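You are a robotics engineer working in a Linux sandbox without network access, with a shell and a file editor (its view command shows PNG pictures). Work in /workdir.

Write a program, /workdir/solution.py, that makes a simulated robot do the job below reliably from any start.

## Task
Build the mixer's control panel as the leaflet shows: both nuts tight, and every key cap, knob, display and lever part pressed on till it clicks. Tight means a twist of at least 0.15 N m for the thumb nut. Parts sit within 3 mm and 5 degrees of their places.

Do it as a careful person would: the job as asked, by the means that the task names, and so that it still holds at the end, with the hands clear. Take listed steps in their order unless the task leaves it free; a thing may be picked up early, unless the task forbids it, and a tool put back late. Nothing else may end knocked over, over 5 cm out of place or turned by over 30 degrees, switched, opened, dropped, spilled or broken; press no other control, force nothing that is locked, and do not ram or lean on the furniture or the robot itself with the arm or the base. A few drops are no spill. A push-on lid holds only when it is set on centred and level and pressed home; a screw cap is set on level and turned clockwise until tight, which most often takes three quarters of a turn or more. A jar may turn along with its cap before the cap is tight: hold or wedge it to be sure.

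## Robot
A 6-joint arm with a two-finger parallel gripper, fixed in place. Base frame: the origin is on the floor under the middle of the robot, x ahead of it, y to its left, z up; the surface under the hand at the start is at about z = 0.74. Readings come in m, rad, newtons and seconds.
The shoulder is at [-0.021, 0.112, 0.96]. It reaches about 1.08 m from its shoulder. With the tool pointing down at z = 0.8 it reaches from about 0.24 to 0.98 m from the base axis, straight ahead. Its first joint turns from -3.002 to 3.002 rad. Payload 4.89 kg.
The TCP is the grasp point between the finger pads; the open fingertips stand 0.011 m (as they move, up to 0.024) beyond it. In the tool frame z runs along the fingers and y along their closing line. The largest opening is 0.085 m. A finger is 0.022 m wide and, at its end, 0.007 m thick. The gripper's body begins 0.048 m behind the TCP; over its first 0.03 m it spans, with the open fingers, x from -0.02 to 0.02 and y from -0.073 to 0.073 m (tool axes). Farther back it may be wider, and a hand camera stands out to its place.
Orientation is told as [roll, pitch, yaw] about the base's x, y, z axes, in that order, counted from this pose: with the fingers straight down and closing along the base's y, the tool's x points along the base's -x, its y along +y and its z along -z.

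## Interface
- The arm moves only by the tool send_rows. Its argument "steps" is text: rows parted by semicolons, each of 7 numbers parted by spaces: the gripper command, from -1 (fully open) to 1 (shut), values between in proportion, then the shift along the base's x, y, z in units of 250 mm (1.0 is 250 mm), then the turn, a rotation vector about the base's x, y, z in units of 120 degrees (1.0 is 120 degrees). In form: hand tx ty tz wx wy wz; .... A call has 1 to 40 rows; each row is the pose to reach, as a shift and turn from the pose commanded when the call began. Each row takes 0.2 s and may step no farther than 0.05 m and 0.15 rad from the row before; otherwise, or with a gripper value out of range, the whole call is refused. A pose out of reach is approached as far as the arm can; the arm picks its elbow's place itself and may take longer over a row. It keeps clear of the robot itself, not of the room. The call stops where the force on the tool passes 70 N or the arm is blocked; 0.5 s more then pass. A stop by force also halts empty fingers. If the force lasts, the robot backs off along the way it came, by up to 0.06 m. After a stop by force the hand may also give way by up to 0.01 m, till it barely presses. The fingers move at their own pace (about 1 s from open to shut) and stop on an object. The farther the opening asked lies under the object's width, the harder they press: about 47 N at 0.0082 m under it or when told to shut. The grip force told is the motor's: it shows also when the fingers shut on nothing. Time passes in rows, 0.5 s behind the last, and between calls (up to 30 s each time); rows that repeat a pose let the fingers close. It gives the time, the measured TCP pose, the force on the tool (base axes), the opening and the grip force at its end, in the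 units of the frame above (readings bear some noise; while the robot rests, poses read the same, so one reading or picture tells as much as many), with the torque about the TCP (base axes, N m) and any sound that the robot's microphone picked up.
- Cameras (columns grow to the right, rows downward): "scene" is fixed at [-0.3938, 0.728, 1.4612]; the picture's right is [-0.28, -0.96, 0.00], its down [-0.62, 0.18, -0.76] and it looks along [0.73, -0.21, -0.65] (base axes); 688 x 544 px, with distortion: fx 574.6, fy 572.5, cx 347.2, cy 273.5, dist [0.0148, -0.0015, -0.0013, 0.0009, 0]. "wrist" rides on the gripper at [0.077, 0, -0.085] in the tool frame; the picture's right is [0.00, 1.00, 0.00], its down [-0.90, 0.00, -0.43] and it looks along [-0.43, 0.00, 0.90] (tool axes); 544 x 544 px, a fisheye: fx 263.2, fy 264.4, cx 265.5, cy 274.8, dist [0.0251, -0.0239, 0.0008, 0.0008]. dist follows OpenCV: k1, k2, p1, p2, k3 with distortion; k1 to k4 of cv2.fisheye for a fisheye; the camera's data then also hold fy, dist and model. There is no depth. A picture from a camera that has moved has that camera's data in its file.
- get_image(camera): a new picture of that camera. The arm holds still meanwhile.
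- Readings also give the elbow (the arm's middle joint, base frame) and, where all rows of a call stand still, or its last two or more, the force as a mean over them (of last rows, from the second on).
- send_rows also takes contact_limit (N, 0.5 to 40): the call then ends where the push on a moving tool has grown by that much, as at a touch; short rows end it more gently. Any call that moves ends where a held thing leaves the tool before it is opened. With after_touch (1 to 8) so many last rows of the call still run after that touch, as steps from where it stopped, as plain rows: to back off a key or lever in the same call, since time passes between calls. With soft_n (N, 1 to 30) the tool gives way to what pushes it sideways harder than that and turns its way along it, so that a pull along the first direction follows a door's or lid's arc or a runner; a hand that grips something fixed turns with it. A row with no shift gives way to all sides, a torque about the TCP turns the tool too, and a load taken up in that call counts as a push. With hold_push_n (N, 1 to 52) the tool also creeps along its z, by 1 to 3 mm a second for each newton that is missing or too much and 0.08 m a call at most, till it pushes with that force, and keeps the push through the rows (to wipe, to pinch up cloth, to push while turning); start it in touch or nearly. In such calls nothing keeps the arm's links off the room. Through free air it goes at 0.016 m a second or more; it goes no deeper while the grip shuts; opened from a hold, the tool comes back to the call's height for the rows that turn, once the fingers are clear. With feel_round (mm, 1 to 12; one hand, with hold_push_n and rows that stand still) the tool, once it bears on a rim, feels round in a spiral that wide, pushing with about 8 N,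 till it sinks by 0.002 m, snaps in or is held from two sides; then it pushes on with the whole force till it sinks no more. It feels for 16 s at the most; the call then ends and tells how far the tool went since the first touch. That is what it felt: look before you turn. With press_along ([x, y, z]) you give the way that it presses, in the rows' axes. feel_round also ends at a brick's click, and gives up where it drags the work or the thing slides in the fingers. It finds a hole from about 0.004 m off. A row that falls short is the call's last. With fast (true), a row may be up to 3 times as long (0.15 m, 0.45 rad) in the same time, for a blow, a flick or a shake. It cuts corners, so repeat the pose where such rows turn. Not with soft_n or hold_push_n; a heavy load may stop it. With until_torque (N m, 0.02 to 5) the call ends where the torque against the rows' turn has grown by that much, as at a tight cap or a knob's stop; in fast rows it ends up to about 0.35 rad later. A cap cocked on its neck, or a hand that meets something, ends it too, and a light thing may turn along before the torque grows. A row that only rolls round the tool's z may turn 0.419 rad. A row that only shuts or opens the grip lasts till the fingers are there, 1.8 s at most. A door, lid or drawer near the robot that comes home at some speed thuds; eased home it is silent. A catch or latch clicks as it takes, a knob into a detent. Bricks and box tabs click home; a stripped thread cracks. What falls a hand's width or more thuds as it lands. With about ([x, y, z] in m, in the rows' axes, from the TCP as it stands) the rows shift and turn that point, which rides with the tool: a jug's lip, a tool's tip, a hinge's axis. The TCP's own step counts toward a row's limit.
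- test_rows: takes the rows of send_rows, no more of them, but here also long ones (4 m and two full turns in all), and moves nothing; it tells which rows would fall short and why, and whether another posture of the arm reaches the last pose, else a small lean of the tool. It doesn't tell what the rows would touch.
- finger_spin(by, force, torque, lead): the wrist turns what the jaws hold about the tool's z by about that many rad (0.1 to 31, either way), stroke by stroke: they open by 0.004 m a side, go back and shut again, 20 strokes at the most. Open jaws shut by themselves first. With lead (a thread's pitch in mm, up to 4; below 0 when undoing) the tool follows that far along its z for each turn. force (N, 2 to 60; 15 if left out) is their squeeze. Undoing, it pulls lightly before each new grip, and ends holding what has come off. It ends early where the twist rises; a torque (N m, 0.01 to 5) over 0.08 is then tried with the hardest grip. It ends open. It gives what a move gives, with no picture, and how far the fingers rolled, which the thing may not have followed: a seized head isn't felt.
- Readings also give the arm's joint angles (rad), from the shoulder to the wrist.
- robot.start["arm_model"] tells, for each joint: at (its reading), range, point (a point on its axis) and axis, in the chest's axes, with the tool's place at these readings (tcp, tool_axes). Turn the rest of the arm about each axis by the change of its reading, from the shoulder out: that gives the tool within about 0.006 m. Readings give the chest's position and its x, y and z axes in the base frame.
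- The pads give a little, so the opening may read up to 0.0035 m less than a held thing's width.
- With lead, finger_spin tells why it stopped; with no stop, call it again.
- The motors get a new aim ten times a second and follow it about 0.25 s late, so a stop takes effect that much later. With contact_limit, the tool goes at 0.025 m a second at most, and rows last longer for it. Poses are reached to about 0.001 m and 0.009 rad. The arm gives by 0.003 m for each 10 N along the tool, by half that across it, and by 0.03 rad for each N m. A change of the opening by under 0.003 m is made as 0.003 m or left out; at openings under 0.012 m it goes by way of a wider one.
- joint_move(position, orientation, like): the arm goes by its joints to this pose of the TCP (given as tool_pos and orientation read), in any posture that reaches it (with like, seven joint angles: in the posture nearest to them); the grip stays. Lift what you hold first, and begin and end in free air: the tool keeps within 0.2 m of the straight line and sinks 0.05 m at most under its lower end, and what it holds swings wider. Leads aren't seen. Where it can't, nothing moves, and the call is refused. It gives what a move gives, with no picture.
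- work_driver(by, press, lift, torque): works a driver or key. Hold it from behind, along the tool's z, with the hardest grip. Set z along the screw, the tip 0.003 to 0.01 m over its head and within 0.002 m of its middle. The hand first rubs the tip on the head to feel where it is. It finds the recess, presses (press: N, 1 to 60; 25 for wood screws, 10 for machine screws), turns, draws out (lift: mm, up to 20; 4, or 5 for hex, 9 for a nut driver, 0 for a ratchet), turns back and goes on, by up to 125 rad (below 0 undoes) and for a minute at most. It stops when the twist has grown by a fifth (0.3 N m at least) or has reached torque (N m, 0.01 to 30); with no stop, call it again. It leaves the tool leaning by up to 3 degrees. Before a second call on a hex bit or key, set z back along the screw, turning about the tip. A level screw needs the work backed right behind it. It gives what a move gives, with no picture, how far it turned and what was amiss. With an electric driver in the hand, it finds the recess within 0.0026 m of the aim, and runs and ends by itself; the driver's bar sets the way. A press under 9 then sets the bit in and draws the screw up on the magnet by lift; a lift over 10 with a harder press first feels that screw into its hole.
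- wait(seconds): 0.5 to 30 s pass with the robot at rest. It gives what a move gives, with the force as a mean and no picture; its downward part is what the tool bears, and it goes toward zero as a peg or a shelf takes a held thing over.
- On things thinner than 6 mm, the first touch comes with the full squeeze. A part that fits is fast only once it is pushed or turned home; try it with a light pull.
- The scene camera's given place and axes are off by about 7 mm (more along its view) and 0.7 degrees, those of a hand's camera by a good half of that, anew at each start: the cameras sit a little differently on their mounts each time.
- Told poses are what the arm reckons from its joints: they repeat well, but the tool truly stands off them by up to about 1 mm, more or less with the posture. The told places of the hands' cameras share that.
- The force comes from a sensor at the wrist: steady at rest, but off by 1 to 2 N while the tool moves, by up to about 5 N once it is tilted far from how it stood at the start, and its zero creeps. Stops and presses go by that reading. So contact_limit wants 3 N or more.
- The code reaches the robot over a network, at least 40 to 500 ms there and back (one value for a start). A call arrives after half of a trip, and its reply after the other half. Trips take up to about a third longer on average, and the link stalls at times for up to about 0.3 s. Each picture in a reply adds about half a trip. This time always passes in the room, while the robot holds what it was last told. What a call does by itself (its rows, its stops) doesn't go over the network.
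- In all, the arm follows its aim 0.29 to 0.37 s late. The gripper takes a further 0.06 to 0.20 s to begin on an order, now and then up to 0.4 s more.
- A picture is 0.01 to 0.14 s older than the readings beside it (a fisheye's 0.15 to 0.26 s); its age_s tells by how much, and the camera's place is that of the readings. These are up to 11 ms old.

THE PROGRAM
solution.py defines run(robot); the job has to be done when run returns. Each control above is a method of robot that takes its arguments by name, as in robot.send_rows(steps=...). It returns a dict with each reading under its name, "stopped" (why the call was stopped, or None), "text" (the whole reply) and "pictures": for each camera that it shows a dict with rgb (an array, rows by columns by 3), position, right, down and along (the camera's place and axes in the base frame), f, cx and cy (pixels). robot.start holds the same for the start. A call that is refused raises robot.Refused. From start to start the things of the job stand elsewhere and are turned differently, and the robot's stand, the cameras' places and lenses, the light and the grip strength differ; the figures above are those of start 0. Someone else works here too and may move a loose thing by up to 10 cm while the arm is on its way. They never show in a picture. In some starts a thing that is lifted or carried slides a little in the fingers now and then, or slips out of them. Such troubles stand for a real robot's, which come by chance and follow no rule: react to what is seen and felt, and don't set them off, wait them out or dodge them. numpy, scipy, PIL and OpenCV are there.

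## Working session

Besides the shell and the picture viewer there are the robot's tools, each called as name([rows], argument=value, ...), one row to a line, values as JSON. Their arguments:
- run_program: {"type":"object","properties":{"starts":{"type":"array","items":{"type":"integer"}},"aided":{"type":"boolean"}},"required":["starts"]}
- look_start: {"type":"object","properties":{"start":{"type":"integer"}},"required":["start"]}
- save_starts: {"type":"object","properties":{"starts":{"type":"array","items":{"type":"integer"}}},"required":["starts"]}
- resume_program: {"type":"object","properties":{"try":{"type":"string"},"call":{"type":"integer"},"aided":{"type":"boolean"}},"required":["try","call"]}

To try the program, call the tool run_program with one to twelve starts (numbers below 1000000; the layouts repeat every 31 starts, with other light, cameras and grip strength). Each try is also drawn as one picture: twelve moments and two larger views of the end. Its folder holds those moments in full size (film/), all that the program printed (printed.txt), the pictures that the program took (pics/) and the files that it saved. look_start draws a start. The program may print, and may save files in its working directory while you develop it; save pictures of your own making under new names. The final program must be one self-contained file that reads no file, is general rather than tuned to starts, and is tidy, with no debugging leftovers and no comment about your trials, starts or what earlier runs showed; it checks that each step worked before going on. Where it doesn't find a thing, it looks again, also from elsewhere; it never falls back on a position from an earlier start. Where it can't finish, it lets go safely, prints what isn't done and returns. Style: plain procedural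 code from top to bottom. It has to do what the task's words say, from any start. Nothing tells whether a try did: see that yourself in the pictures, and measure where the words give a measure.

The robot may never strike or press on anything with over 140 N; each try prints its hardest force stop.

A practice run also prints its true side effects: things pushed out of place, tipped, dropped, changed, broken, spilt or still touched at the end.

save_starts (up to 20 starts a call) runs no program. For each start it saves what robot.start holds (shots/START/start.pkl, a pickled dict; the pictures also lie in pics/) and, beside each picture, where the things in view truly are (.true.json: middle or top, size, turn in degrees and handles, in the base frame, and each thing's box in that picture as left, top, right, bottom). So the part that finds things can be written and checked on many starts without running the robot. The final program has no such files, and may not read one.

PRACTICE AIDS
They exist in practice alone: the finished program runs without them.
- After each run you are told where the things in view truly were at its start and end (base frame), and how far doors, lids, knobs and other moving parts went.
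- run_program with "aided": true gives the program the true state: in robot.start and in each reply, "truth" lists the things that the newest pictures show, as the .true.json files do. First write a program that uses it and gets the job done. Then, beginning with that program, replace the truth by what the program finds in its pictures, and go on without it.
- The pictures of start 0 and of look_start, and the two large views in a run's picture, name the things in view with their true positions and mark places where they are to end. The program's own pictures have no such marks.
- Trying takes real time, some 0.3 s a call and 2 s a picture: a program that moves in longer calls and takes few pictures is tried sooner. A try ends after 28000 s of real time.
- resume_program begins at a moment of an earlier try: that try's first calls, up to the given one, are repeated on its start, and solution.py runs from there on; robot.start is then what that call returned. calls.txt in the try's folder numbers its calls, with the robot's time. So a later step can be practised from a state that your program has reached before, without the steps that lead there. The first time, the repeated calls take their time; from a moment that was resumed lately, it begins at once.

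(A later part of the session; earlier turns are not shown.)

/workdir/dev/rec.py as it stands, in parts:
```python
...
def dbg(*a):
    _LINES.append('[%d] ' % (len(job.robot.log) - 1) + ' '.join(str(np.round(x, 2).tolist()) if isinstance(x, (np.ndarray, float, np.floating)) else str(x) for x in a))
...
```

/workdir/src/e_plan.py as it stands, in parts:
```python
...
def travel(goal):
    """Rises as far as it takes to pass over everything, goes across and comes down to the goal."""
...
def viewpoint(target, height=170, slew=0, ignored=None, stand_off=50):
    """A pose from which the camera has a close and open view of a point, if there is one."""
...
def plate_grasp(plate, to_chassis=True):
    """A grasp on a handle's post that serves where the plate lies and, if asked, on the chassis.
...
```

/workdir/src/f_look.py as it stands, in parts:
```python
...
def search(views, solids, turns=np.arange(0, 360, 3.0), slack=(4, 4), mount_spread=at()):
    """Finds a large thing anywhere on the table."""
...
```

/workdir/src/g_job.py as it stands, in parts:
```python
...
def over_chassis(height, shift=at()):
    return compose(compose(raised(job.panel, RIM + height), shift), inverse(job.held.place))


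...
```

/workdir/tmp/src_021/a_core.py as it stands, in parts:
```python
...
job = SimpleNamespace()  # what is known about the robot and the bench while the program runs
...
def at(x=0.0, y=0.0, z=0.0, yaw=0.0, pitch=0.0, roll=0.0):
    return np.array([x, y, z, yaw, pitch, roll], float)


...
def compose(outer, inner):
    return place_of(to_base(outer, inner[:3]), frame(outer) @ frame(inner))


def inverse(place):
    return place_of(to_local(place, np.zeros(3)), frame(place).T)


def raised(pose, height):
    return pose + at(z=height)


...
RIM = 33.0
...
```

```bash
cd /workdir; cat src/f_look.py
```

```text
# ------------------------------------------------------------------ keeping track of things

SURVEY = [(620, 0, 15), (620, 0, 45), (620, 0, 75), (860, 15, 80), (860, 15, 57), (860, 15, 34), (860, 15, 11)]


def polar(radius, angle, height, lean=0):
    return at(*job.shoulder[:2] + radius * frame(at(yaw=angle))[:2, 0], height, angle, lean)


def forget(thing):
    job.loose = [other for other in job.loose if other is not thing]


def covers(thing, place, margin):
    return (np.abs(to_local(thing.place, place[:3])) < size_of(thing) / 2 + margin)[:2].all()


def is_same(known, seen):
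    """Whether a part just seen is one that is known already."""
    if seen.fineness > 0.9 and known.fineness > 0.9 and seen.kind != known.kind and {seen.kind, known.kind} & HUES.keys():
        return apart(known.place, seen.place) < 12
    return covers(known, seen.place, 4) or apart(known.place, seen.place) < (20 if known.fineness < np.inf else 15)


def take_stock(view):
    """Brings the list of loose parts and the map of free table up to date with a picture."""
    things, bare = spot(view)
    job.room = np.maximum(job.room, bare(job.spots))
    job.loose = [thing for thing in job.loose if bare(thing.place)[0] < 7]
    for seen in things:
        if apart(seen.place, job.shoulder) > 1170 or not -25 < bearing(seen.place) < 110:
            continue
        known = min(job.loose, key=lambda thing: apart(thing.place, seen.place), default=None)
        if known is None or not is_same(known, seen):
            known = SimpleNamespace(place=seen.place, fineness=0, votes={}, doubts=0)
            job.loose.append(known)
        if seen.fineness > known.fineness:
            known.place, known.fineness = seen.place, seen.fineness
        weight = seen.fineness**3 * (1 if seen.kind in ("nut", "white") else 3)
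        known.votes[seen.kind] = known.votes.get(seen.kind, 0) + weight
        if known.fineness < np.inf:
            known.kind = max(known.votes, key=known.votes.get)
            known.lie = LIES[known.kind][0]


def glance(pose):
    if pose is None:
        raise RuntimeError("a place can't be looked at")
    travel(pose)
    return shoot()


def look(pose):
    view = glance(pose)
    take_stock(view)
    return view


def search(views, solids, turns=np.arange(0, 360, 3.0), slack=(4, 4), mount_spread=at()):
    """Finds a large thing anywhere on the table."""
    flat = [s for s in solids if len(solids) < 4 or np.ptp(s.corners[:, 0]) > 15 or s.shade > 0]
    places = sweep(views, flat, at(480, 640, job.table), 480, turns)
    rival = next(place for place in places if abs(wrap(place[3] - places[0][3])) > 20)
    mount, found = job.mount, []
    for place in (places[0], rival):
        job.mount = mount
        place = fit(views, solids, scan(views, solids, [place], slack, 2), at(9, 9, 0, 3), (6, 4))
        place = fit(views, solids, place, at(9, 9, 3 * mount_spread.any(), 3), (5, 3, 2), mount_spread)
        found.append((support(views, solids, place), place, job.mount))
    dbg("search", *[np.r_[f[0], f[1][:4]] for f in found])
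    share, place, fitted_mount = max(found, key=lambda entry: entry[0])
    job.mount = fitted_mount if share > 0.6 else mount
    return place if share > 0.6 else None


def survey():
    """Looks over the whole table from above and finds all that is on it."""
    for slew in (0, 9, -9):
        views = []
        for radius, lean, angle in SURVEY:
            pose = polar(radius, angle + slew, 1070, lean)
            if job.leaflet is None:
                go(raised(job.pose, 1070 - job.pose[2]), pose, rest=2)
            else:
                travel(pose)
            views.append(shoot())
        rest = [masked(view) for view in views]
        panel = search(rest, panel_solids(), mount_spread=job.mount_doubt)
        if panel is None:
            continue
        job.panel, job.table = panel, panel[2]
        rest = [masked(view, corners_of(panel_solids()[:1], job.panel)) for view in views]
        if job.leaflet is None:
            job.bench = search(rest, SHAPES["bench"], np.arange(-75, -14, 1.0))
            if job.bench is None:
                continue
            job.leaflet = search(rest, SHAPES["leaflet"], np.arange(-100, 10, 2.0), (60, 4))
        wanted = not job.plate_on and not job.held
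        job.plate = search(rest, SHAPES["plate"]) if wanted else None
        if job.leaflet is not None and (job.plate is not None or not wanted):
            for thing in job.loose:
                thing.fineness, thing.doubts, thing.votes = 0, 0, {thing.kind: 0.1}
            for view in views:
                take_stock(view)
            dbg("survey", job.panel, job.mount, *["%s%d,%d" % (t.kind, *t.place[:2]) for t in job.loose])
            return views
    raise LookupError("the chassis, the face plate or the leaflet can't be found")


def calibrate():
    """Learns how the camera sits on the hand from views of the chassis from all sides, near and far."""
    views = survey()
    balls, boxes = hand_balls(job.opening), obstacles()
    for slew, lean, side in ((-120, 0, 0), (-60, -25, 0), (0, 22, 0), (0, 0, -22), (50, 0, 22), (110, 0, 0)):
        pose = at(*job.panel[:2], job.table + 165, bearing(job.panel) + slew, lean, side)
        pose[:3] -= frame(pose) @ DOWN @ [50, 0, 0] - 165 * np.r_[frame(pose)[:2, 2], 0]
        if clearance(pose, balls, boxes, 30) > 20:
            views.append(look(pose))
    solids = SHAPES["chassis"]
    job.panel = fit(views, solids, job.panel, at(4, 4, 2, 1), (6, 4, 2.5, 1.5), job.mount_doubt)
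    dbg("calibrated", len(views), job.panel, job.mount, support(views[7:], solids, job.panel))
    if support(views[7:], solids, job.panel) < 0.8 or abs(job.panel[2] - job.table) > 4:
        raise RuntimeError("the views of the chassis don't agree")
    job.table, job.mount_doubt = job.panel[2], at()


def follow(views, solids, place, spread=at(4, 4, 0, 2)):
    """Where a large thing stands now; if it has gone from its place, the table is looked over anew."""
    views = [masked(view) for view in views]
    for span, yaws in ((4, [0]), (24, range(-12, 13, 2))):
        now = scan(views, solids, [place + at(yaw=yaw) for yaw in yaws], (span, span), 2)
        now = fit(views, solids, now, spread)
        dbg("follow", compose(inverse(place), now)[[0, 1, 3]], support(views, solids, now))
        if support(views, solids, now) > 0.65:
            return now
    survey()
    raise RuntimeError("the chassis or the face plate has been moved")


def fallen_plate(near):
    """Finds the face plate after a fall, which may have left it aslant on other things; None if it isn't there."""
    views = [glance(viewpoint(at(*near[:2], job.table + 90), 200, slew)) for slew in (-60, 60)]
    found = []
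    for height in range(0, 61, 12):
        place = sweep(views, SHAPES["plate"], at(*near[:2], job.table + height), 150, np.arange(0, 360, 3.0))[0]
        for reaches in ((9, 7, 5), (6, 4, 2.5, 2)):
            place = fit(views, SHAPES["plate"], place, at(9, 9, 9, 3, 4, 4), reaches)
        found.append((support(views, SHAPES["plate"], place), place))
    share, place = max(found, key=lambda entry: entry[0])
    dbg("fallen plate", place, *[f[0] for f in found])
    return place if share > 0.6 else None


def readings(views, place, kind, lie, span):
    """The ways in which a part of this kind and lie, near this place, may explain the pictures."""
    part = SimpleNamespace(kind=kind, lie=lie)
    solids, period = shape_of(part), period_of(part)
    yaws = range(0, period, 6 if size_of(part)[:2].max() > 40 else 9) if period > 15 else [0]
    rough = scan(views, solids, [place + at(yaw=yaw) for yaw in yaws], (span, span))
    for yaw in (0, 180)[:1 + (period == 360)]:
        place = fit(views, solids, rough + at(yaw=yaw), at(2, 2, 0, 6 * (period > 15)), (3, 2, 1.5))
        mouths = [evidence(views, s, place) for s in solids if s.edges == "mouth" and len(views) > 1] or [0]
        share = support(views, [s for s in solids if s.edges != "mouth"], place)
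        yield SimpleNamespace(kind=kind, lie=lie, place=place, share=share, score=share + 0.25 * sum(mouths) / len(mouths)**0.5)


def examine(thing, kind):
    """Looks closely at a loose part to make sure what it is and exactly how it lies.

    Once a part of the wanted kind has fallen or gone missing, it also looks from four sides and reckons with any lie.
    """
    pose = viewpoint(thing.place, 175, (0, 70, -70)[thing.doubts], thing)
    thing.doubts += 1
    views = [] if pose is None else [look(pose)]
    if not views or all(other is not thing for other in job.loose):
        return False
    guesses, span = {(thing.kind, thing.lie)}, 7 if size_of(thing)[:2].max() < 40 else 12
    if kind in job.fallen and (thing.kind == kind or not {kind, thing.kind} & HUES.keys()):
        poses = [viewpoint(thing.place, 140, slew, thing, 120) for slew in (-130, -45, 45, 130)]
        views += [glance(pose) for pose in poses if pose is not None]
        rivals = [other for other, _, _ in STEPS[len(job.fitted):] if not {kind, other} & HUES.keys()]
        guesses = {(other, LIES[other][0]) for other in rivals} | {(kind, lie) for lie in LIES[kind]}
        span = 14
    views = [masked(view, large_things()) for view in views]
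    found = [reading for guess in sorted(guesses) for reading in readings(views, thing.place, *guess, span)]
    found.sort(key=lambda reading: -reading.score - 0.06 * (reading.kind == thing.kind))
    dbg("examine", thing.kind, len(views), found[0].place, *["%s%d %.2f %.2f |" % (r.kind, r.lie, r.share, r.score) for r in found[:3]])
    if found[0].share < 0.5:
        thing.fineness = 0
        return False
    thing.kind, thing.lie, thing.place = found[0].kind, found[0].lie, found[0].place
    thing.fineness, thing.doubts = np.inf, thing.doubts - 1
    job.loose = [other for other in job.loose if other is thing or not covers(thing, other.place, 7)]
    for view in views:
        take_stock(masked(view, corners_of(shape_of(thing), thing.place)))
    return True


def look_round_panel():
    """Looks at the table along the chassis's four walls, which hide what lies close to them."""
    for x, y, yaw in ((-75, -105, 90), (75, -105, 90), (165, 0, 180), (75, 105, 270), (-75, 105, 270), (-165, 0, 0)):
        target = compose(job.panel, at(x, y, 0, yaw))
        pose = viewpoint(target, 190, np.clip(wrap(target[3] - bearing(target)), -130, 130))
        if pose is not None:
            look(pose)


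def find(kind):
    """A loose part of this kind, looked at closely; searches anew if none is known."""
    near = job.fallen.get(kind, job.shoulder)
    for search_anew in (survey, look_round_panel, survey, None):
        for _ in range(20):
            wanted = [thing for thing in job.loose if thing.kind == kind and thing.doubts < 3]
            unsure = [thing for thing in job.loose if thing.fineness < np.inf and not thing.doubts and thing.kind not in HUES]
            if not wanted and not unsure:
                break
            thing = min(wanted or unsure, key=lambda thing: 1000 * thing.doubts + apart(thing.place, near))
            if examine(thing, kind) and thing.kind == kind:
                return thing
        if search_anew:
            job.fallen[kind] = near
            search_anew()
    raise LookupError("no %s part can be found" % kind)


# ------------------------------------------------------------------ looking at the panel


def panel_views():
    """Two pictures of the whole panel from above, taken from the same two places each time."""
    yaw = min((-90, 90), key=lambda yaw: abs(wrap(job.panel[3] + yaw - bearing(job.panel) + 10)))
    job.opening, views = 30, []
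    for x in sorted((-55, 55), key=lambda x: apart(to_base(job.panel, [x, 0, 0]), job.pose)):
        pose = compose(compose(job.panel, at(x, 0, RIM + 205, yaw)), at(-10, 0, 0) - at(*DOWN @ CAMERA_AT))
        views.append((x, glance(pose)))
    views = [view for _, view in sorted(views, key=lambda entry: entry[0])]
    job.panel = follow(views, panel_solids(), job.panel)
    return views


def changes(before, now, grid):
    """Where two pictures of the panel differ on a grid in its axes, and where they show the face plate behind."""
    old, seen = flatten(before, to_base(job.reference.panel, grid))
    new, still = flatten(now, to_base(job.panel, grid))
    eye = to_local(job.panel, camera(now)[1])
    background = eye + (grid - eye) * (eye[2] - RIM) / (eye[2] - grid[0, 0, 2])
    on_plate = (seen * still > 0) & (np.abs(background[..., :2]) < [143, 83]).all(2)
    old, new = (np.log(cv2.GaussianBlur(image, (0, 0), 1.2).clip(0) + 25) for image in (old, new))
    change = np.abs(new - old - np.median((new - old)[on_plate], axis=0)).max(2) * (seen * still > 0)
    return cv2.morphologyEx(np.uint8(change > 0.16), cv2.MORPH_CLOSE, disc(9)), on_plate


def newcomer(views):
    """Points in what has come onto the face plate since the last step was done, at the height of its middle."""
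    best = 0, None
    for height in range(42, 79, 3):
        grid = level_grid((0, 0), 175, 1, height)
        (left, on_plate), (right, also) = (changes(*pair, grid) for pair in zip(job.reference.views, views))
        both = cv2.morphologyEx(left & right, cv2.MORPH_OPEN, disc(7))
        for outline in hulls(both):
            inside = filled([outline], both) & both
            size = np.sum(inside & on_plate & also)
            agreement = inside.sum() / np.sum((left | right) & cv2.dilate(inside, disc(21)))
            if size > 130 and agreement * size**0.2 > best[0]:
                best = agreement * size**0.2, to_base(job.panel, grid[inside > 0])
    dbg("newcomer", best[0], best[1] is not None and to_local(job.panel, best[1]).mean(0), best[1] is not None and len(best[1]))
    return best[1]
```

```bash
cd /workdir; head -c 29000 src/g_job.py
```

```text
# ------------------------------------------------------------------ handling


def back_off(height=50):
    """Takes any push off the hand, then rises."""
    move(raised(job.pose, height), rest=2)


def take(grasp):
    """Shuts the fingers on a thing; tells whether it is as wide as it should be."""
    job.opening = grasp.opening
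    travel(raised(grasp.pose, 50))
    go(raised(grasp.pose, 24))
    go(grasp.pose, contact_limit=6, step=5)
    set_opening(0)
    dbg("took", grasp.held.kind, job.pose - grasp.pose, job.width)
    if job.width < 5:
        set_opening(grasp.opening)
        raise RuntimeError("the grasp missed")
    shift, expected = to_local(grasp.pose, job.pose[:3]), grasp.held.width
    job.held = grasp.held
    job.held.place, job.held.width = job.held.place - at(shift[0], 0, shift[2]), job.width
    return abs(job.width - expected) < 2.5


def release(spare=10):
    push = job.reply["wrist_force"][2]
    if push > 6:
        send([raised(job.pose, 0.3 * push)] * 2)
    held, job.held = job.held, None
    set_opening(job.width + spare)
    return compose(job.pose, held.place)


def put_down():
    """Sets the held part down on the table."""
    held, tried = job.held, []
    while True:
        place, pose = resting_place(tried)
        look(raised(pose, 36))
        if gaps(place[None, :3], obstacles())[0] > size_of(held)[:2].max() / 2 + 15:
            break
        tried.append(place)
    go(raised(pose, 16), step=CARRYING_STEP)
    move(raised(pose, -8), contact_limit=3, step=1)
    dbg("put down", held.kind, held.lie, place, job.pose - pose)
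    release(12)
    job.loose.append(SimpleNamespace(kind=held.kind, lie=held.lie, place=place, fineness=np.inf, votes={held.kind: 100}, doubts=0))
    back_off()


def put_plate_down():
    place = plate_resting_place()
    travel(raised(compose(place, inverse(job.held.place)), 50))
    plate_in_hand()
    pose = compose(place, inverse(job.held.place))
    go(raised(pose, 25), step=CARRYING_STEP)
    move(raised(pose, -5), contact_limit=8, step=1)
    release(20)
    job.plate = place
    back_off()


def pick_up(kind):
    """Takes a part from straight above; one that lies far, tight or tipped over is first set down where that works."""
    for _ in range(8):
        thing = find(kind)
        thing.doubts += 1
        boxes = obstacles(thing)
        working = working_grasp(thing, boxes)
        grasp = working or fetching_grasp(thing, boxes)
        if grasp is None:
            job.loose = [other for other in job.loose if other.fineness == np.inf or not covers(thing, other.place, 40)]
            continue
        as_expected = take(grasp)
        forget(thing)
        go(raised(job.pose, 34), step=CARRYING_STEP)
        if working and as_expected and not thing.lie:
            return
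        if not as_expected:
            job.fallen[kind], job.held.lie = job.pose, thing.lie
        put_down()
    raise RuntimeError("the part can't be taken")


def recover():
    """Gets the hand clear and empty after something has gone wrong."""
    back_off(30 if job.pose[2] < job.table + 130 else 0)
    if not job.held:
        return
    kind = job.held.kind
    where = job.fallen[kind] = compose(job.pose, job.held.place)
    if job.width > 4:
        return put_plate_down() if kind == "plate" else put_down()
    job.held, job.opening = None, 30
    if kind == "plate":
        job.plate = fallen_plate(where)
    else:
        for slew in (0, 90):
            look(viewpoint(at(*where[:2], job.table + 45), 200, slew))
    dbg("LOST", kind, where, *["%s%d,%d" % (t.kind, *t.place[:2]) for t in job.loose if apart(t.place, where) < 150])


def clear_panel(kind):
    """Takes a part that has fallen on the panel, or sits askew on it, back to the table."""
    points = newcomer(panel_views())
    if points is not None:
        job.fallen[kind] = job.pose
        take(rescuing_grasp(kind, points))
        if not move(raised(job.pose, 25), contact_limit=12, step=5):
            release()
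            raise RuntimeError("a part is stuck on the panel")
        put_down()
        job.loose[-1].fineness = 0


# ------------------------------------------------------------------ the steps


NUDGES = [at(), at(), at(y=0.8), at(y=-0.8), at(0.8), at(-0.8), at(yaw=0.4), at(yaw=-0.4),
          *(at(x, y) for x in (-1.1, 1.1) for y in (-1.1, 1.1))]


def plate_in_hand():
    """Measures how the face plate hangs in the fingers."""
    view, pinched = shoot(), at(*inverse(job.held.place)[:2], 15)
    solids = moved(SHAPES["plate"], inverse(pinched))
    usual = compose(compose(view.pose, job.held.place), pinched)
    best = 0.5, usual
    slid = [at(0, 0, 0, *angles) for angles in product(range(-8, 9, 2), range(-6, 7, 2), range(-27, 28, 3))]
    for swings in ([at()], slid):
        if best[0] < 0.85:
            place = scan([view], solids, [compose(usual, swing) for swing in swings], (0, 5))
            for _ in range(2):
                place = fit([view], solids, place, at(1, 3, 3, 1.5, 2, 4), (6, 4, 2.5, 1.5))
            best = max(best, (support([view], solids, place), place), key=lambda entry: entry[0])
    job.held.place = compose(inverse(view.pose), compose(best[1], inverse(pinched)))
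    dbg("plate in hand", job.held.place, best[0])


def over_chassis(height, shift=at()):
    return compose(compose(raised(job.panel, RIM + height), shift), inverse(job.held.place))


def is_seated(plate):
    """Whether the face plate is down on the rim at both studs."""
    misses = to_local(job.panel, to_base(plate, [[*stud, 0] for stud in STUDS])) - [[*stud, RIM] for stud in STUDS]
    return np.abs(misses).max() < 3.5


def lower_plate(nudge):
    """Lowers the face plate over the studs, and lifts it again if it catches on one."""
    if job.pose[2] < over_chassis(17)[2]:
        go(raised(job.pose, over_chassis(23)[2] - job.pose[2]), rest=2, step=5)
        plate_in_hand()
    settle(over_chassis(19, nudge), 0.2)
    move(over_chassis(-2, nudge), contact_limit=5, step=1)
    dbg("lowered", job.pose - over_chassis(0), job.reply["wrist_force"], job.reply["moment"])
    plate_in_hand()
    dbg("plate on chassis", compose(inverse(job.panel), compose(job.pose, job.held.place)))
    return is_seated(compose(job.pose, job.held.place))


def pick_up_plate():
    """Takes the face plate; where it can't go straight to the chassis, it is first laid where it can."""
    if job.plate is None:
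        survey()
    spread = at(4, 4, 3, 2, 2, 2) if "plate" in job.fallen else at(4, 4, 0, 2)
    job.plate = follow([look(viewpoint(raised(job.plate, 35), 200))], SHAPES["plate"], job.plate, spread)
    if job.plate_home is None:
        job.plate_home = job.plate
    working = job.plate[2] < job.table + 6 and plate_grasp(job.plate)
    grasp = working or plate_grasp(job.plate, to_chassis=False)
    if grasp is None:
        raise RuntimeError("the face plate's handles are out of reach")
    job.opening, hold = grasp.opening, inverse(grasp.held.place)
    if working:
        places = compose(raised(job.panel, RIM + 80), grasp.shift), raised(job.panel, RIM + 45)
        job.panel = follow([look(compose(place, hold)) for place in places], SHAPES["chassis"], job.panel)
    job.plate = follow([look(raised(compose(job.plate, hold), 50))], SHAPES["plate"], job.plate, spread)
    grasp.pose = compose(job.plate, hold)
    if not take(grasp):
        release(20)
        raise RuntimeError("the fingers haven't caught the handle")
    job.plate = None
    go(raised(job.pose, 60), rest=2, step=20)
    plate_in_hand()
    if not working:
        put_plate_down()
        raise RuntimeError("the face plate has to be taken anew")
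    return grasp


def fit_plate():
    grasp = pick_up_plate()
    travel(over_chassis(45, grasp.shift))
    panel = follow([shoot()], SHAPES["chassis"], job.panel)
    if np.abs(compose(inverse(job.panel), panel)).max() > 2:
        job.panel = panel
    go(over_chassis(45), over_chassis(24), rest=2, step=20)
    plate_in_hand()
    if not any(lower_plate(nudge) for nudge in NUDGES):
        raise RuntimeError("the face plate doesn't go over the studs")
    job.plate = release(20)
    back_off()
    view = look(viewpoint(raised(job.panel, 60), 170))
    job.plate = fit([view], SHAPES["plate"], job.plate, at(3, 3, 4, 1, 3, 3), (6, 4, 2.5, 1.5))
    dbg("plate lies", compose(inverse(job.panel), job.plate), support([view], SHAPES["plate"], job.plate))
    if not is_seated(job.plate) or support([view], SHAPES["plate"], job.plate) < 0.6:
        job.fallen["plate"] = job.plate
        raise RuntimeError("the face plate doesn't lie on the chassis's rim")
    job.plate, job.plate_on = None, True
    job.reference = SimpleNamespace(views=panel_views(), panel=job.panel)


def line_up(seat, top):
    """Brings the held part just over its post; gives the hand's pose with the part seated."""
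    def seated(spin):
        return compose(compose(job.panel, seat + at(yaw=spin)), inverse(job.held.place))

    balls, boxes = hand_balls(job.width), obstacles()
    spin = max((0, 180), key=lambda spin: min(0, *(clearance(raised(seated(spin), up), balls, boxes, 0) for up in (40, 60)))
               - abs(wrap(seated(spin)[3] - bearing(seated(spin)) + 10)) / 100)
    above = top - seat[2]
    travel(raised(seated(spin), above + 30))
    high = shoot()
    job.panel = follow([high], panel_solids(), job.panel)
    go(raised(seated(spin), above + 12), rest=2)
    low = shoot()
    job.panel = follow([high, low], panel_solids(), job.panel)
    if has_slid([high, SimpleNamespace(**{**vars(high), "image": low.image})]):
        raise RuntimeError("the part has slid in the fingers")
    return seated(spin)


def has_slid(views):
    """Whether pictures with different backgrounds clearly show the held part away from where it was gripped."""
    solids, usual = SHAPES[job.held.kind], compose(views[0].pose, job.held.place)
    places = [fit(views, solids, scan(views, solids, [usual], (span, 0), 0.5), at(0.5), (2, 1.5)) for span in (1, 9)]
    near, far = (support(views, solids, place) for place in places)
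    dbg("in hand", [round(compose(inverse(usual), p)[0], 1) for p in places], near, far, job.width)
    return near < 0.25 or (apart(places[1], usual) > 2.5 and far > near + 0.25)


def set_on(pose, above):
    """Lowers the held part till it bears, and feels for the way on if it stands on top of its post."""
    job.sounds = ""
    move(raised(pose, -2), contact_limit=3, step=1)
    dbg("touch", job.pose - pose, job.reply["wrist_force"], job.sounds.split())
    if job.pose[2] - pose[2] > above - 3:
        send([job.pose] * 5, hold_push_n=10, feel_round=3)
        dbg("felt", job.pose - pose, job.reply["wrist_force"], job.sounds.split(), job.reply["stopped"])
    if job.pose[2] - pose[2] > above - 1.5 and not clicked():
        raise RuntimeError("the part doesn't go onto its post")


def clicked():
    return job.sounds.rfind("snap") > job.sounds.rfind("pop")


def push(forces):
    for force in forces:
        if not clicked():
            send([job.pose] * 8, hold_push_n=force)
            dbg("push", force, job.pose, job.reply["wrist_force"], job.sounds.split())


def press_home(kind, seat):
    """Pushes the part on till it clicks: in the grip, and then from above with shut fingertips."""
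    push((16, 24, 31))
    release()
    if not clicked():
        back_off(40)
        job.opening = 0
        top = hand_at(to_base(job.panel, seat[:3] + [0, 0, extent(SHAPES[kind])[1][2]]), job.pose[3], 0, 0)
        go(raised(top, 40), raised(top, 12), rest=5)
        move(raised(top, -2), contact_limit=4, step=1)
        push((30, 40, 50))


def screw_home():
    """Spins the nut down; tells whether it came tight."""
    job.held = None
    for _ in range(7):
        note(job.robot.finger_spin(by=12, force=15, torque=0.22, lead=1.0))
        dbg("spin", job.pose, job.reply["stopped"], job.reply.get("fingers rolled"), job.reply["moment"], job.sounds.split())
        job.opening = job.width
        if "rose to the torque" in job.reply["text"]:
            return True
    return False


def sits_in_place(views, kind, seat):
    place = fit(views, SHAPES[kind], compose(job.panel, seat), at(1, 1, 4, 3), (4, 3, 2))
    miss = compose(inverse(compose(job.panel, seat)), place)
    dbg("SEATED", kind, miss[:4], support(views, SHAPES[kind], place), job.sounds.split())
    return support(views, SHAPES[kind], place) > 0.5 and (np.abs(miss[:3]) < [3, 3, 4.5]).all()


def fit_part(kind, seat, top):
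    if 0 < job.troubles < 6:
        clear_panel(kind)
    pick_up(kind)
    set_on(line_up(seat, top), top - seat[2])
    tight = kind == "nut" and screw_home()
    if kind != "nut":
        press_home(kind, seat)
    back_off(25 + max(extent(SHAPES[kind])[1][2], 15))
    if not tight and not clicked():
        raise RuntimeError("the part isn't fast")
    views = panel_views()
    if not sits_in_place(views, kind, seat):
        raise RuntimeError("the part isn't in its place")
    job.fitted.append((kind, seat))
    job.reference = SimpleNamespace(views=views, panel=job.panel)


def attempt(step, *details):
    """Does a step, and begins it anew from an empty hand where it goes wrong."""
    for troubles in range(9):
        job.troubles = troubles
        try:
            if troubles:
                recover()
            return step(*details)
        except (RuntimeError, job.robot.Refused) as trouble:
            dbg("TROUBLE", trouble)
            reason = trouble
    raise LookupError(reason)


def give_up(reason):
    """Lets go of what the hand holds where it is safe, and says what isn't done."""
    try:
        recover()
    except (RuntimeError, LookupError, job.robot.Refused):
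        if job.held:
            move(raised(job.pose, job.table - job.pose[2]), contact_limit=5, step=5)
            release()
    left = ["face plate"] * (not job.plate_on) + [kind for kind, _, _ in STEPS[len(job.fitted):]]
    print("Stopped because %s. Not fitted: %s." % (reason, ", ".join(left)))


def run(robot):
    job.robot, job.sounds, job.opening, job.table = robot, "", 30, 740.0
    job.shoulder = 1000 * (np.array(robot.start["arm_model"]["point"][0]) + robot.start["chest position"])
    job.mount, job.mount_doubt = at(), at(4, 4, 4, 0.5, 0.5, 0.5)
    job.held, job.leaflet, job.plate_home, job.plate_on = None, None, None, False
    job.fitted, job.loose, job.fallen = [], [], {}
    job.spots = np.array([polar(radius, angle, 760)[:3] for radius in range(480, 861, 20) for angle in range(8, 88, 2)])
    job.room = np.zeros(len(job.spots))
    note(robot.start)
    try:
        attempt(calibrate)
        attempt(fit_plate)
        for step in STEPS:
            attempt(fit_part, *step)
    except LookupError as reason:
        give_up(reason)
    back_off(80)
```

```bash
cd /workdir; tail -c +29001 src/g_job.py
```

```text
(no output)
```

```bash
cd /workdir; cat tmp/t_plate.py; echo ------; cat tmp/t_run.py; echo ------; cat dev/o.sh; echo -----; cat dev/rec.py; echo ----; cat dev/brief.sh; ls runs | wc -l; ls runs | cut -c1-3 | sort | uniq -c
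```

```text
def plate_case(panel,plate):
    job.sounds=''; job.shoulder=np.array([60.,0,960]); job.table=740.; job.held=None; job.plate_on=False; job.loose=[]; job.fitted=[]; job.opening=job.width=30
    job.panel,job.plate=panel,plate; job.leaflet=compose(at(*panel[:2],740,-45),at(0,215,0)); 
    g=globals()
    def go(*w,**k): job.pose=w[-1]
    g['go']=go
    job.pose=viewpoint(raised(plate,35),200)
    grasp=plate_grasp(plate)
    if grasp is None: return 'NO GRASP'
    inward=grasp.shift
    try:
        st='look1'
        for up, shift in ((80, inward), (45, at())): travel(compose(compose(raised(job.panel, RIM + up), shift), inverse(grasp.held.place))); st='look2'
        st='pick'; travel(raised(grasp.pose,50)); job.held=grasp.held; job.plate=None; job.pose=raised(grasp.pose,60); job.width=9; job.opening=0
        st='carry'; travel(over_chassis(45,inward))
    except RuntimeError: return 'FAIL '+st
    return 'ok %.0f'%grasp.score
------
import re
def setup(p):
    txt=open(p+'/dbg.txt').read(); m=re.search(r'calibrated \d+ (\[.*?\]) (\[.*?\])',txt)
    job.sounds=''; job.shoulder=np.array([60.,0,960]); job.panel=np.array(eval(m[1])); job.mount=np.array(eval(m[2])); job.table=job.panel[2]; job.held=None
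    return txt
def last_views(p,call,n):
    k=dict(vars(job)); L=loadlog(p); c=[i for i in range(call+1) if L[i][0]=='get_image'][-n:]; V=views_of(p,c); vars(job).update(k); return V
------
cd /workdir; cat src/*.py dev/off.py dev/an.py - > tmp/_o$$.py; python3 tmp/_o$$.py; rm tmp/_o$$.py
-----


# ---- development only: records every call
import pickle as _pk, time as _tm
_run = run
class _Rec:
    def __init__(s, robot):
        s.r = robot; s.start = robot.start; s.Refused = robot.Refused; s.log = [('start', {}, s.strip(robot.start))]
    def strip(s, r):
        r = dict(r)
        if r.get('pictures'):
            r['pictures'] = {k: {**v, 'rgb': cv2.imencode('.png', v['rgb'])[1]} for k, v in r['pictures'].items()}
        return r
    def __getattr__(s, name):
        def f(**kw):
            t = _tm.time(); r = getattr(s.r, name)(**kw); s.log.append((name, kw, {**s.strip(r), 'real': _tm.time() - t})); return r
        return f
_LINES = []
def dbg(*a):
    _LINES.append('[%d] ' % (len(job.robot.log) - 1) + ' '.join(str(np.round(x, 2).tolist()) if isinstance(x, (np.ndarray, float, np.floating)) else str(x) for x in a))
def run(robot):
    rec = _Rec(robot); t = _tm.time()
    try:
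        _run(rec)
    finally:
        _pk.dump(rec.log, open('log.pkl', 'wb')); open('dbg.txt', 'w').write('\n'.join(_LINES) + '\n')
        print('calls', len(rec.log), 'real s', int(_tm.time() - t), 'in calls', int(sum(e[2].get('real', 0) for e in rec.log)))
----
for r in "$@"; do echo "== $r"; grep -E "DROP|TROUBLE|SKIPPED|newcomer [1-9]|examine [a-z]+ [2-9]|put down" $r/dbg.txt | sed -E 's/\[([-0-9.]+), ([-0-9.]+), ([-0-9.]+)[^]]*\]/(\1,\2,\3)/g; s/\.[0-9]+([,)])/\1/g' | cut -c1-130; done
66
      1 002
      1 004
      1 005
      1 006
      1 007
      1 008
      1 009
      1 010
      1 011
      1 012
      6 013
      1 014
      1 015
      8 016
      8 017
      4 018
      8 019
      8 020
     12 021
```

```bash
cd /workdir; cat > tmp/t_pl2.py <<'E'
import glob,re
def plate_case2(panel,plate,leaflet):
    job.sounds=''; job.shoulder=np.array([60.,0,960]); job.table=740.; job.held=None; job.plate_on=False; job.loose=[]; job.fitted=[]; job.opening=job.width=30
    job.panel,job.plate=panel,plate; job.leaflet=leaflet
    g=globals()
    def go(*w,**k): job.pose=w[-1]
    g['go']=go
    job.pose=viewpoint(raised(plate,35),200)
    grasp=plate_grasp(plate)
    if grasp is None: return 'NO GRASP'
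    inward=grasp.shift
    hold=inverse(grasp.held.place)
    try:
        st='look1'
        for up, shift in ((80, inward), (45, at())): travel(compose(compose(raised(job.panel, RIM + up), shift), inverse(grasp.held.place))); st='look2'
        st='pick'; travel(raised(grasp.pose,50)); job.held=grasp.held; job.plate=None; job.pose=raised(grasp.pose,60); job.width=9; job.opening=0
        st='carry'; travel(over_chassis(45,inward))
    except RuntimeError: return 'FAIL '+st
    return 'ok %.0f hold %s shift %s'%(grasp.score, np.round(hold).tolist(), inward[0])
seen={}
for d in sorted(glob.glob('runs/0*')):
    try: txt=open(d+'/dbg.txt').read()
    except Exception: continue
    st=int(re.search(r'start(\d+)',d)[1]) if re.search(r'start(\d+)',d) else None
    S=[[eval(x) for x in re.findall(r'\[[-0-9., e]+\]',l)[1:]] for l in txt.split('\n') if ' search ' in l][:4]
    if st is None or len(S)<4: continue
    S=[max(s) for s in S]
    if min(s[0] for s in S)<0.6: continue
    seen[st%31]=(d,S)
print(len(seen),[i for i in range(31) if i not in seen])
for k in sorted(seen):
    d,S=seen[k]
    P=[at(*s[1:]) for s in S]
    print(k,d,plate_case2(P[0],P[3],P[2]))
E
cat tmp/t_pl2.py | timeout 550 dev/o.sh
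```

```text
27 [1, 6, 8, 9]
0 runs/018_start0 ok 7 hold [130.0, 15.0, 31.0, 90.0, -0.0, 0.0] shift -90.0
2 runs/016_start2 NO GRASP
3 runs/018_start3 ok 7 hold [130.0, 15.0, 31.0, 90.0, -0.0, 0.0] shift -90.0
4 runs/018_start4 ok 7 hold [130.0, 15.0, 31.0, 90.0, -0.0, 0.0] shift -90.0
5 runs/017_start5 NO GRASP
7 runs/017_start7 NO GRASP
10 runs/017_start10 NO GRASP
11 runs/019_start11 ok 1 hold [130.0, 20.0, 34.0, 90.0, -24.0, 0.0] shift -90.0
12 runs/019_start12 ok 4 hold [130.0, 15.0, 31.0, 90.0, -0.0, 0.0] shift -45.0
13 runs/019_start13 ok 7 hold [130.0, 15.0, 31.0, 90.0, -0.0, 0.0] shift -90.0
14 runs/019_start14 ok 7 hold [-130.0, 15.0, 31.0, 90.0, -0.0, 0.0] shift 90.0
15 runs/019_start15 ok 4 hold [130.0, 12.0, 33.0, 90.0, 12.0, 0.0] shift -90.0
16 runs/019_start16 ok 7 hold [130.0, 15.0, 31.0, 90.0, -0.0, 0.0] shift -90.0
17 runs/020_start17 ok 6 hold [130.0, 15.0, 31.0, 90.0, -0.0, 0.0] shift -90.0
18 runs/019_start18 ok 4 hold [130.0, 12.0, 33.0, 90.0, 12.0, 0.0] shift -90.0
19 runs/021_start19 ok 7 hold [130.0, 15.0, 31.0, 90.0, -0.0, 0.0] shift -90.0
20 runs/021_start20 ok 7 hold [130.0, 15.0, 31.0, 90.0, -0.0, 0.0] shift -90.0
21 runs/021_start21 ok 7 hold [-130.0, 15.0, 31.0, -90.0, -0.0, 0.0] shift 90.0
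22 runs/021_start22 ok 7 hold [-130.0, 15.0, 31.0, -90.0, -0.0, 0.0] shift 90.0
23 runs/021_start23 ok 7 hold [130.0, 15.0, 31.0, 90.0, -0.0, 0.0] shift -90.0
24 runs/021_start24 ok 7 hold [130.0, 15.0, 31.0, 90.0, -0.0, 0.0] shift -90.0
25 runs/021_start25 ok 4 hold [-130.0, 12.0, 33.0, -90.0, -12.0, 0.0] shift 90.0
26 runs/021_start26 ok 6 hold [130.0, 15.0, 31.0, 90.0, -0.0, 0.0] shift -90.0
27 runs/021_start27 ok 7 hold [130.0, 15.0, 31.0, 90.0, -0.0, 0.0] shift -90.0
28 runs/021_start28 ok 7 hold [130.0, 15.0, 31.0, 90.0, -0.0, 0.0] shift -90.0
29 runs/021_start29 ok 7 hold [130.0, 15.0, 31.0, -90.0, -0.0, 0.0] shift -90.0
30 runs/021_start30 ok 7 hold [130.0, 15.0, 31.0, 90.0, -0.0, 0.0] shift -90.0
```

```bash
cd /workdir; for d in 016_start2 017_start5 017_start7 017_start10 018_start0; do echo $d; grep -m5 search runs/$d/dbg.txt; done; ls -d runs/01[3-7]*
```

```text
016_start2
[14] search [0.91, 566.34, 543.06, 739.53, -44.87] [0.47, 559.95, 535.22, 741.79, 135.19]
[14] search [1.0, 760.56, 614.54, 739.53, -47.97] [0.53, 699.9, 763.95, 739.53, -70.51]
[14] search [0.82, 391.79, 917.7, 739.53, -40.94] [0.6, 392.78, 916.82, 739.53, 138.77]
[189] search [0.92, 572.2, 546.67, 739.24, -41.86] [0.52, 572.85, 547.37, 739.24, 138.15]
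[189] search [0.99, 760.56, 614.68, 739.24, -48.0] [0.5, 702.27, 765.85, 739.24, -70.05]
017_start5
[14] search [0.94, 329.63, 563.54, 740.88, 49.9] [0.44, 334.49, 558.97, 742.72, -130.15]
[14] search [0.99, 551.14, 723.66, 740.88, -45.21] [0.42, 489.48, 852.35, 740.88, -66.68]
[14] search [0.87, 178.03, 872.99, 740.88, -61.61] [0.46, 177.85, 873.33, 740.88, 118.34]
[383] search [0.92, 330.11, 561.6, 738.66, 49.96] [0.38, 333.71, 560.2, 738.66, -129.04]
[399] search [0.93, 329.96, 561.6, 738.66, 49.97] [0.41, 333.51, 560.24, 738.66, -128.9]
017_start7
[14] search [0.91, 479.27, 611.26, 740.65, 43.58] [0.4, 480.71, 596.42, 740.4, -134.76]
[14] search [1.0, 684.23, 678.06, 740.65, -44.94] [0.39, 617.65, 816.48, 740.65, -65.07]
[14] search [0.86, 356.1, 896.95, 740.65, 63.61] [0.43, 355.58, 896.95, 740.65, -116.2]
[60] search [0.91, 479.79, 610.12, 739.95, 43.59] [0.41, 483.61, 606.34, 739.95, -136.32]
[60] search [0.87, 358.26, 895.51, 739.95, 62.53] [0.42, 357.75, 895.2, 739.95, -117.41]
017_start10
[14] search [0.88, 477.75, 582.0, 739.85, -53.74] [0.37, 472.12, 578.11, 738.9, 126.35]
[14] search [0.95, 590.88, 722.88, 739.85, -59.78] [0.38, 556.25, 862.1, 739.85, -82.72]
[14] search [0.92, 346.0, 928.23, 739.85, 38.2] [0.46, 346.33, 928.24, 739.85, -141.96]
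[232] search [0.88, 478.3, 581.47, 739.31, -53.82] [0.4, 483.86, 573.71, 739.31, 126.12]
[262] search [0.88, 478.46, 581.65, 739.31, -53.83] [0.38, 478.74, 580.99, 739.31, 125.95]
018_start0
[14] search [0.9, 361.74, 569.91, 739.65, -40.02] [0.4, 357.23, 563.95, 738.62, 140.02]
[14] search [0.87, 473.59, 658.01, 739.65, -44.98] [0.21, 840.63, 566.95, 739.65, -24.8]
[14] search [0.99, 610.74, 690.58, 739.65, -48.22] [0.42, 552.68, 828.68, 739.65, -70.19]
[14] search [0.85, 268.46, 949.16, 739.65, -117.33] [0.47, 268.48, 949.41, 739.65, 62.75]
runs/013_start42
runs/013_start43
runs/013_start49
runs/013_start50
runs/013_start56
runs/013_start57
runs/014_start0
runs/015_start0
runs/016_start1
runs/016_start2
runs/016_start3
runs/016_start4
runs/016_start5
runs/016_start6
runs/016_start7
runs/016_start8
runs/017_start10
runs/017_start3
runs/017_start4
runs/017_start5
runs/017_start6
runs/017_start7
runs/017_start8
runs/017_start9
```

```bash
cd /workdir; python3 - <<'E'
s=open('tmp/t_pl2.py').read()
s=s.replace("""    if st is None or len(S)<4: continue
    S=[max(s) for s in S]
""","""    if st is None or len(S)<3: continue
    S=[max(s) for s in S]
    if d[5:8]<'018': S=[S[0],S[1],S[1],S[2]]
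    if len(S)<4: continue
""").replace("for k in sorted(seen):","for k in (1,2,5,6,7,8,9,10):")
open('tmp/t_pl2.py','w').write(s)
E
cat tmp/t_pl2.py | timeout 550 dev/o.sh; cat src/*.py dev/rec.py > solution.py; python3 -c "import ast;ast.parse(open('/workdir/solution.py').read())"
```

```text
31 []
1 runs/016_start1 ok 7 hold [130.0, 15.0, 31.0, 90.0, -0.0, 0.0] shift -90.0
2 runs/016_start2 ok 4 hold [130.0, 12.0, 33.0, 90.0, 12.0, 0.0] shift -90.0
5 runs/017_start5 ok 7 hold [130.0, 15.0, 31.0, 90.0, -0.0, 0.0] shift -90.0
6 runs/017_start6 ok 7 hold [130.0, 15.0, 31.0, 90.0, -0.0, 0.0] shift -90.0
7 runs/017_start7 ok 4 hold [-130.0, 15.0, 31.0, 90.0, -0.0, 0.0] shift 45.0
8 runs/017_start8 ok 7 hold [130.0, 15.0, 31.0, 90.0, -0.0, 0.0] shift -90.0
9 runs/017_start9 ok 7 hold [130.0, 15.0, 31.0, 90.0, -0.0, 0.0] shift -90.0
10 runs/017_start10 ok 7 hold [-130.0, 15.0, 31.0, 90.0, -0.0, 0.0] shift 90.0
```

```bash
cd /workdir; cp -r src tmp/src_022pre; grep -n -v "^\s*dbg(" src/*.py | awk -F: '{l=$0; sub(/^[^:]*:[^:]*:/,"",l); if (length(l)>118) print $1":"$2": "length(l)}' | tr '\n' ';'; echo; grep -c "dbg(" src/*.py; cat dev/ed.py; cat dev/x_drop.py
```

```text
src/a_core.py:212: 121;src/d_spot.py:54: 126;src/d_spot.py:63: 127;src/d_spot.py:84: 127;src/d_spot.py:104: 127;src/d_spot.py:131: 121;src/e_plan.py:17: 119;src/e_plan.py:46: 121;src/e_plan.py:86: 136;src/e_plan.py:153: 119;src/e_plan.py:192: 127;src/e_plan.py:202: 120;src/e_plan.py:205: 120;src/e_plan.py:221: 125;src/f_look.py:22: 122;src/f_look.py:166: 128;src/f_look.py:216: 126;src/g_job.py:50: 131;src/g_job.py:67: 119;src/g_job.py:75: 120;src/g_job.py:224: 124;src/g_job.py:352: 120;
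src/a_core.py:0
src/b_cam.py:0
src/c_fit.py:0
src/d_spot.py:0
src/e_plan.py:0
src/f_look.py:7
src/g_job.py:14
def sub(p,*pairs):
    p='/workdir/'+p; s=open(p).read()
    for a,b in pairs:
        assert a in s,(p,a); s=s.replace(a,b,1)
    open(p,'w').write(s)
def span(p,a,b,new):
    p='/workdir/'+p; s=open(p).read(); i=s.index(a); j=s.index(b,i) if b else len(s); open(p,'w').write(s[:i]+new+s[j:])


# practice overlay: lets go of parts at random places
_line_up, _attempt = line_up, attempt
CHANCE = 0.3


def line_up(seat, top):
    if not hasattr(job, "rng"):
        job.rng, job.dice = np.random.default_rng(int(job.robot.start["pictures"]["wrist"]["f"] * 1000)), set()
    key, rng = tuple(seat), job.rng
    if key not in job.dice:
        job.dice.add(key)
        if rng.random() < (CHANCE if job.held.kind in CAP_COLOURS else 1.6 * CHANCE):
            start, goal = compose(job.pose, job.held.place)[:3], to_base(job.panel, seat[:3]) + [0, 0, top - seat[2] + 30]
            point = start + (goal - start) * rng.uniform(0.2, 1)
            if np.all(np.abs(to_local(job.panel, point)[:2]) < [175, 115]):
                point[2] = max(point[2], job.table + 78)
            pose = compose(at(*point, bearing(point) + rng.uniform(-60, 60), rng.uniform(-30, 30), rng.uniform(-20, 20)), inverse(job.held.place))
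            travel(pose)
            dbg("DROP", job.held.kind, to_local(job.panel, point))
            set_opening(job.width + 14)
            set_opening(0)
            raise RuntimeError("let go on purpose")
    return _line_up(seat, top)


def attempt(step, *details):
    try:
        _attempt(step, *details)
    except LookupError as trouble:
        if step is not fit_part or getattr(job, "skipped", 0) > 1:
            raise
        job.skipped = getattr(job, "skipped", 0) + 1
        print("SKIPPED", details[0]); dbg("SKIPPED", details[0])
        recover()
        job.reference = SimpleNamespace(views=panel_views(), panel=job.panel)
```

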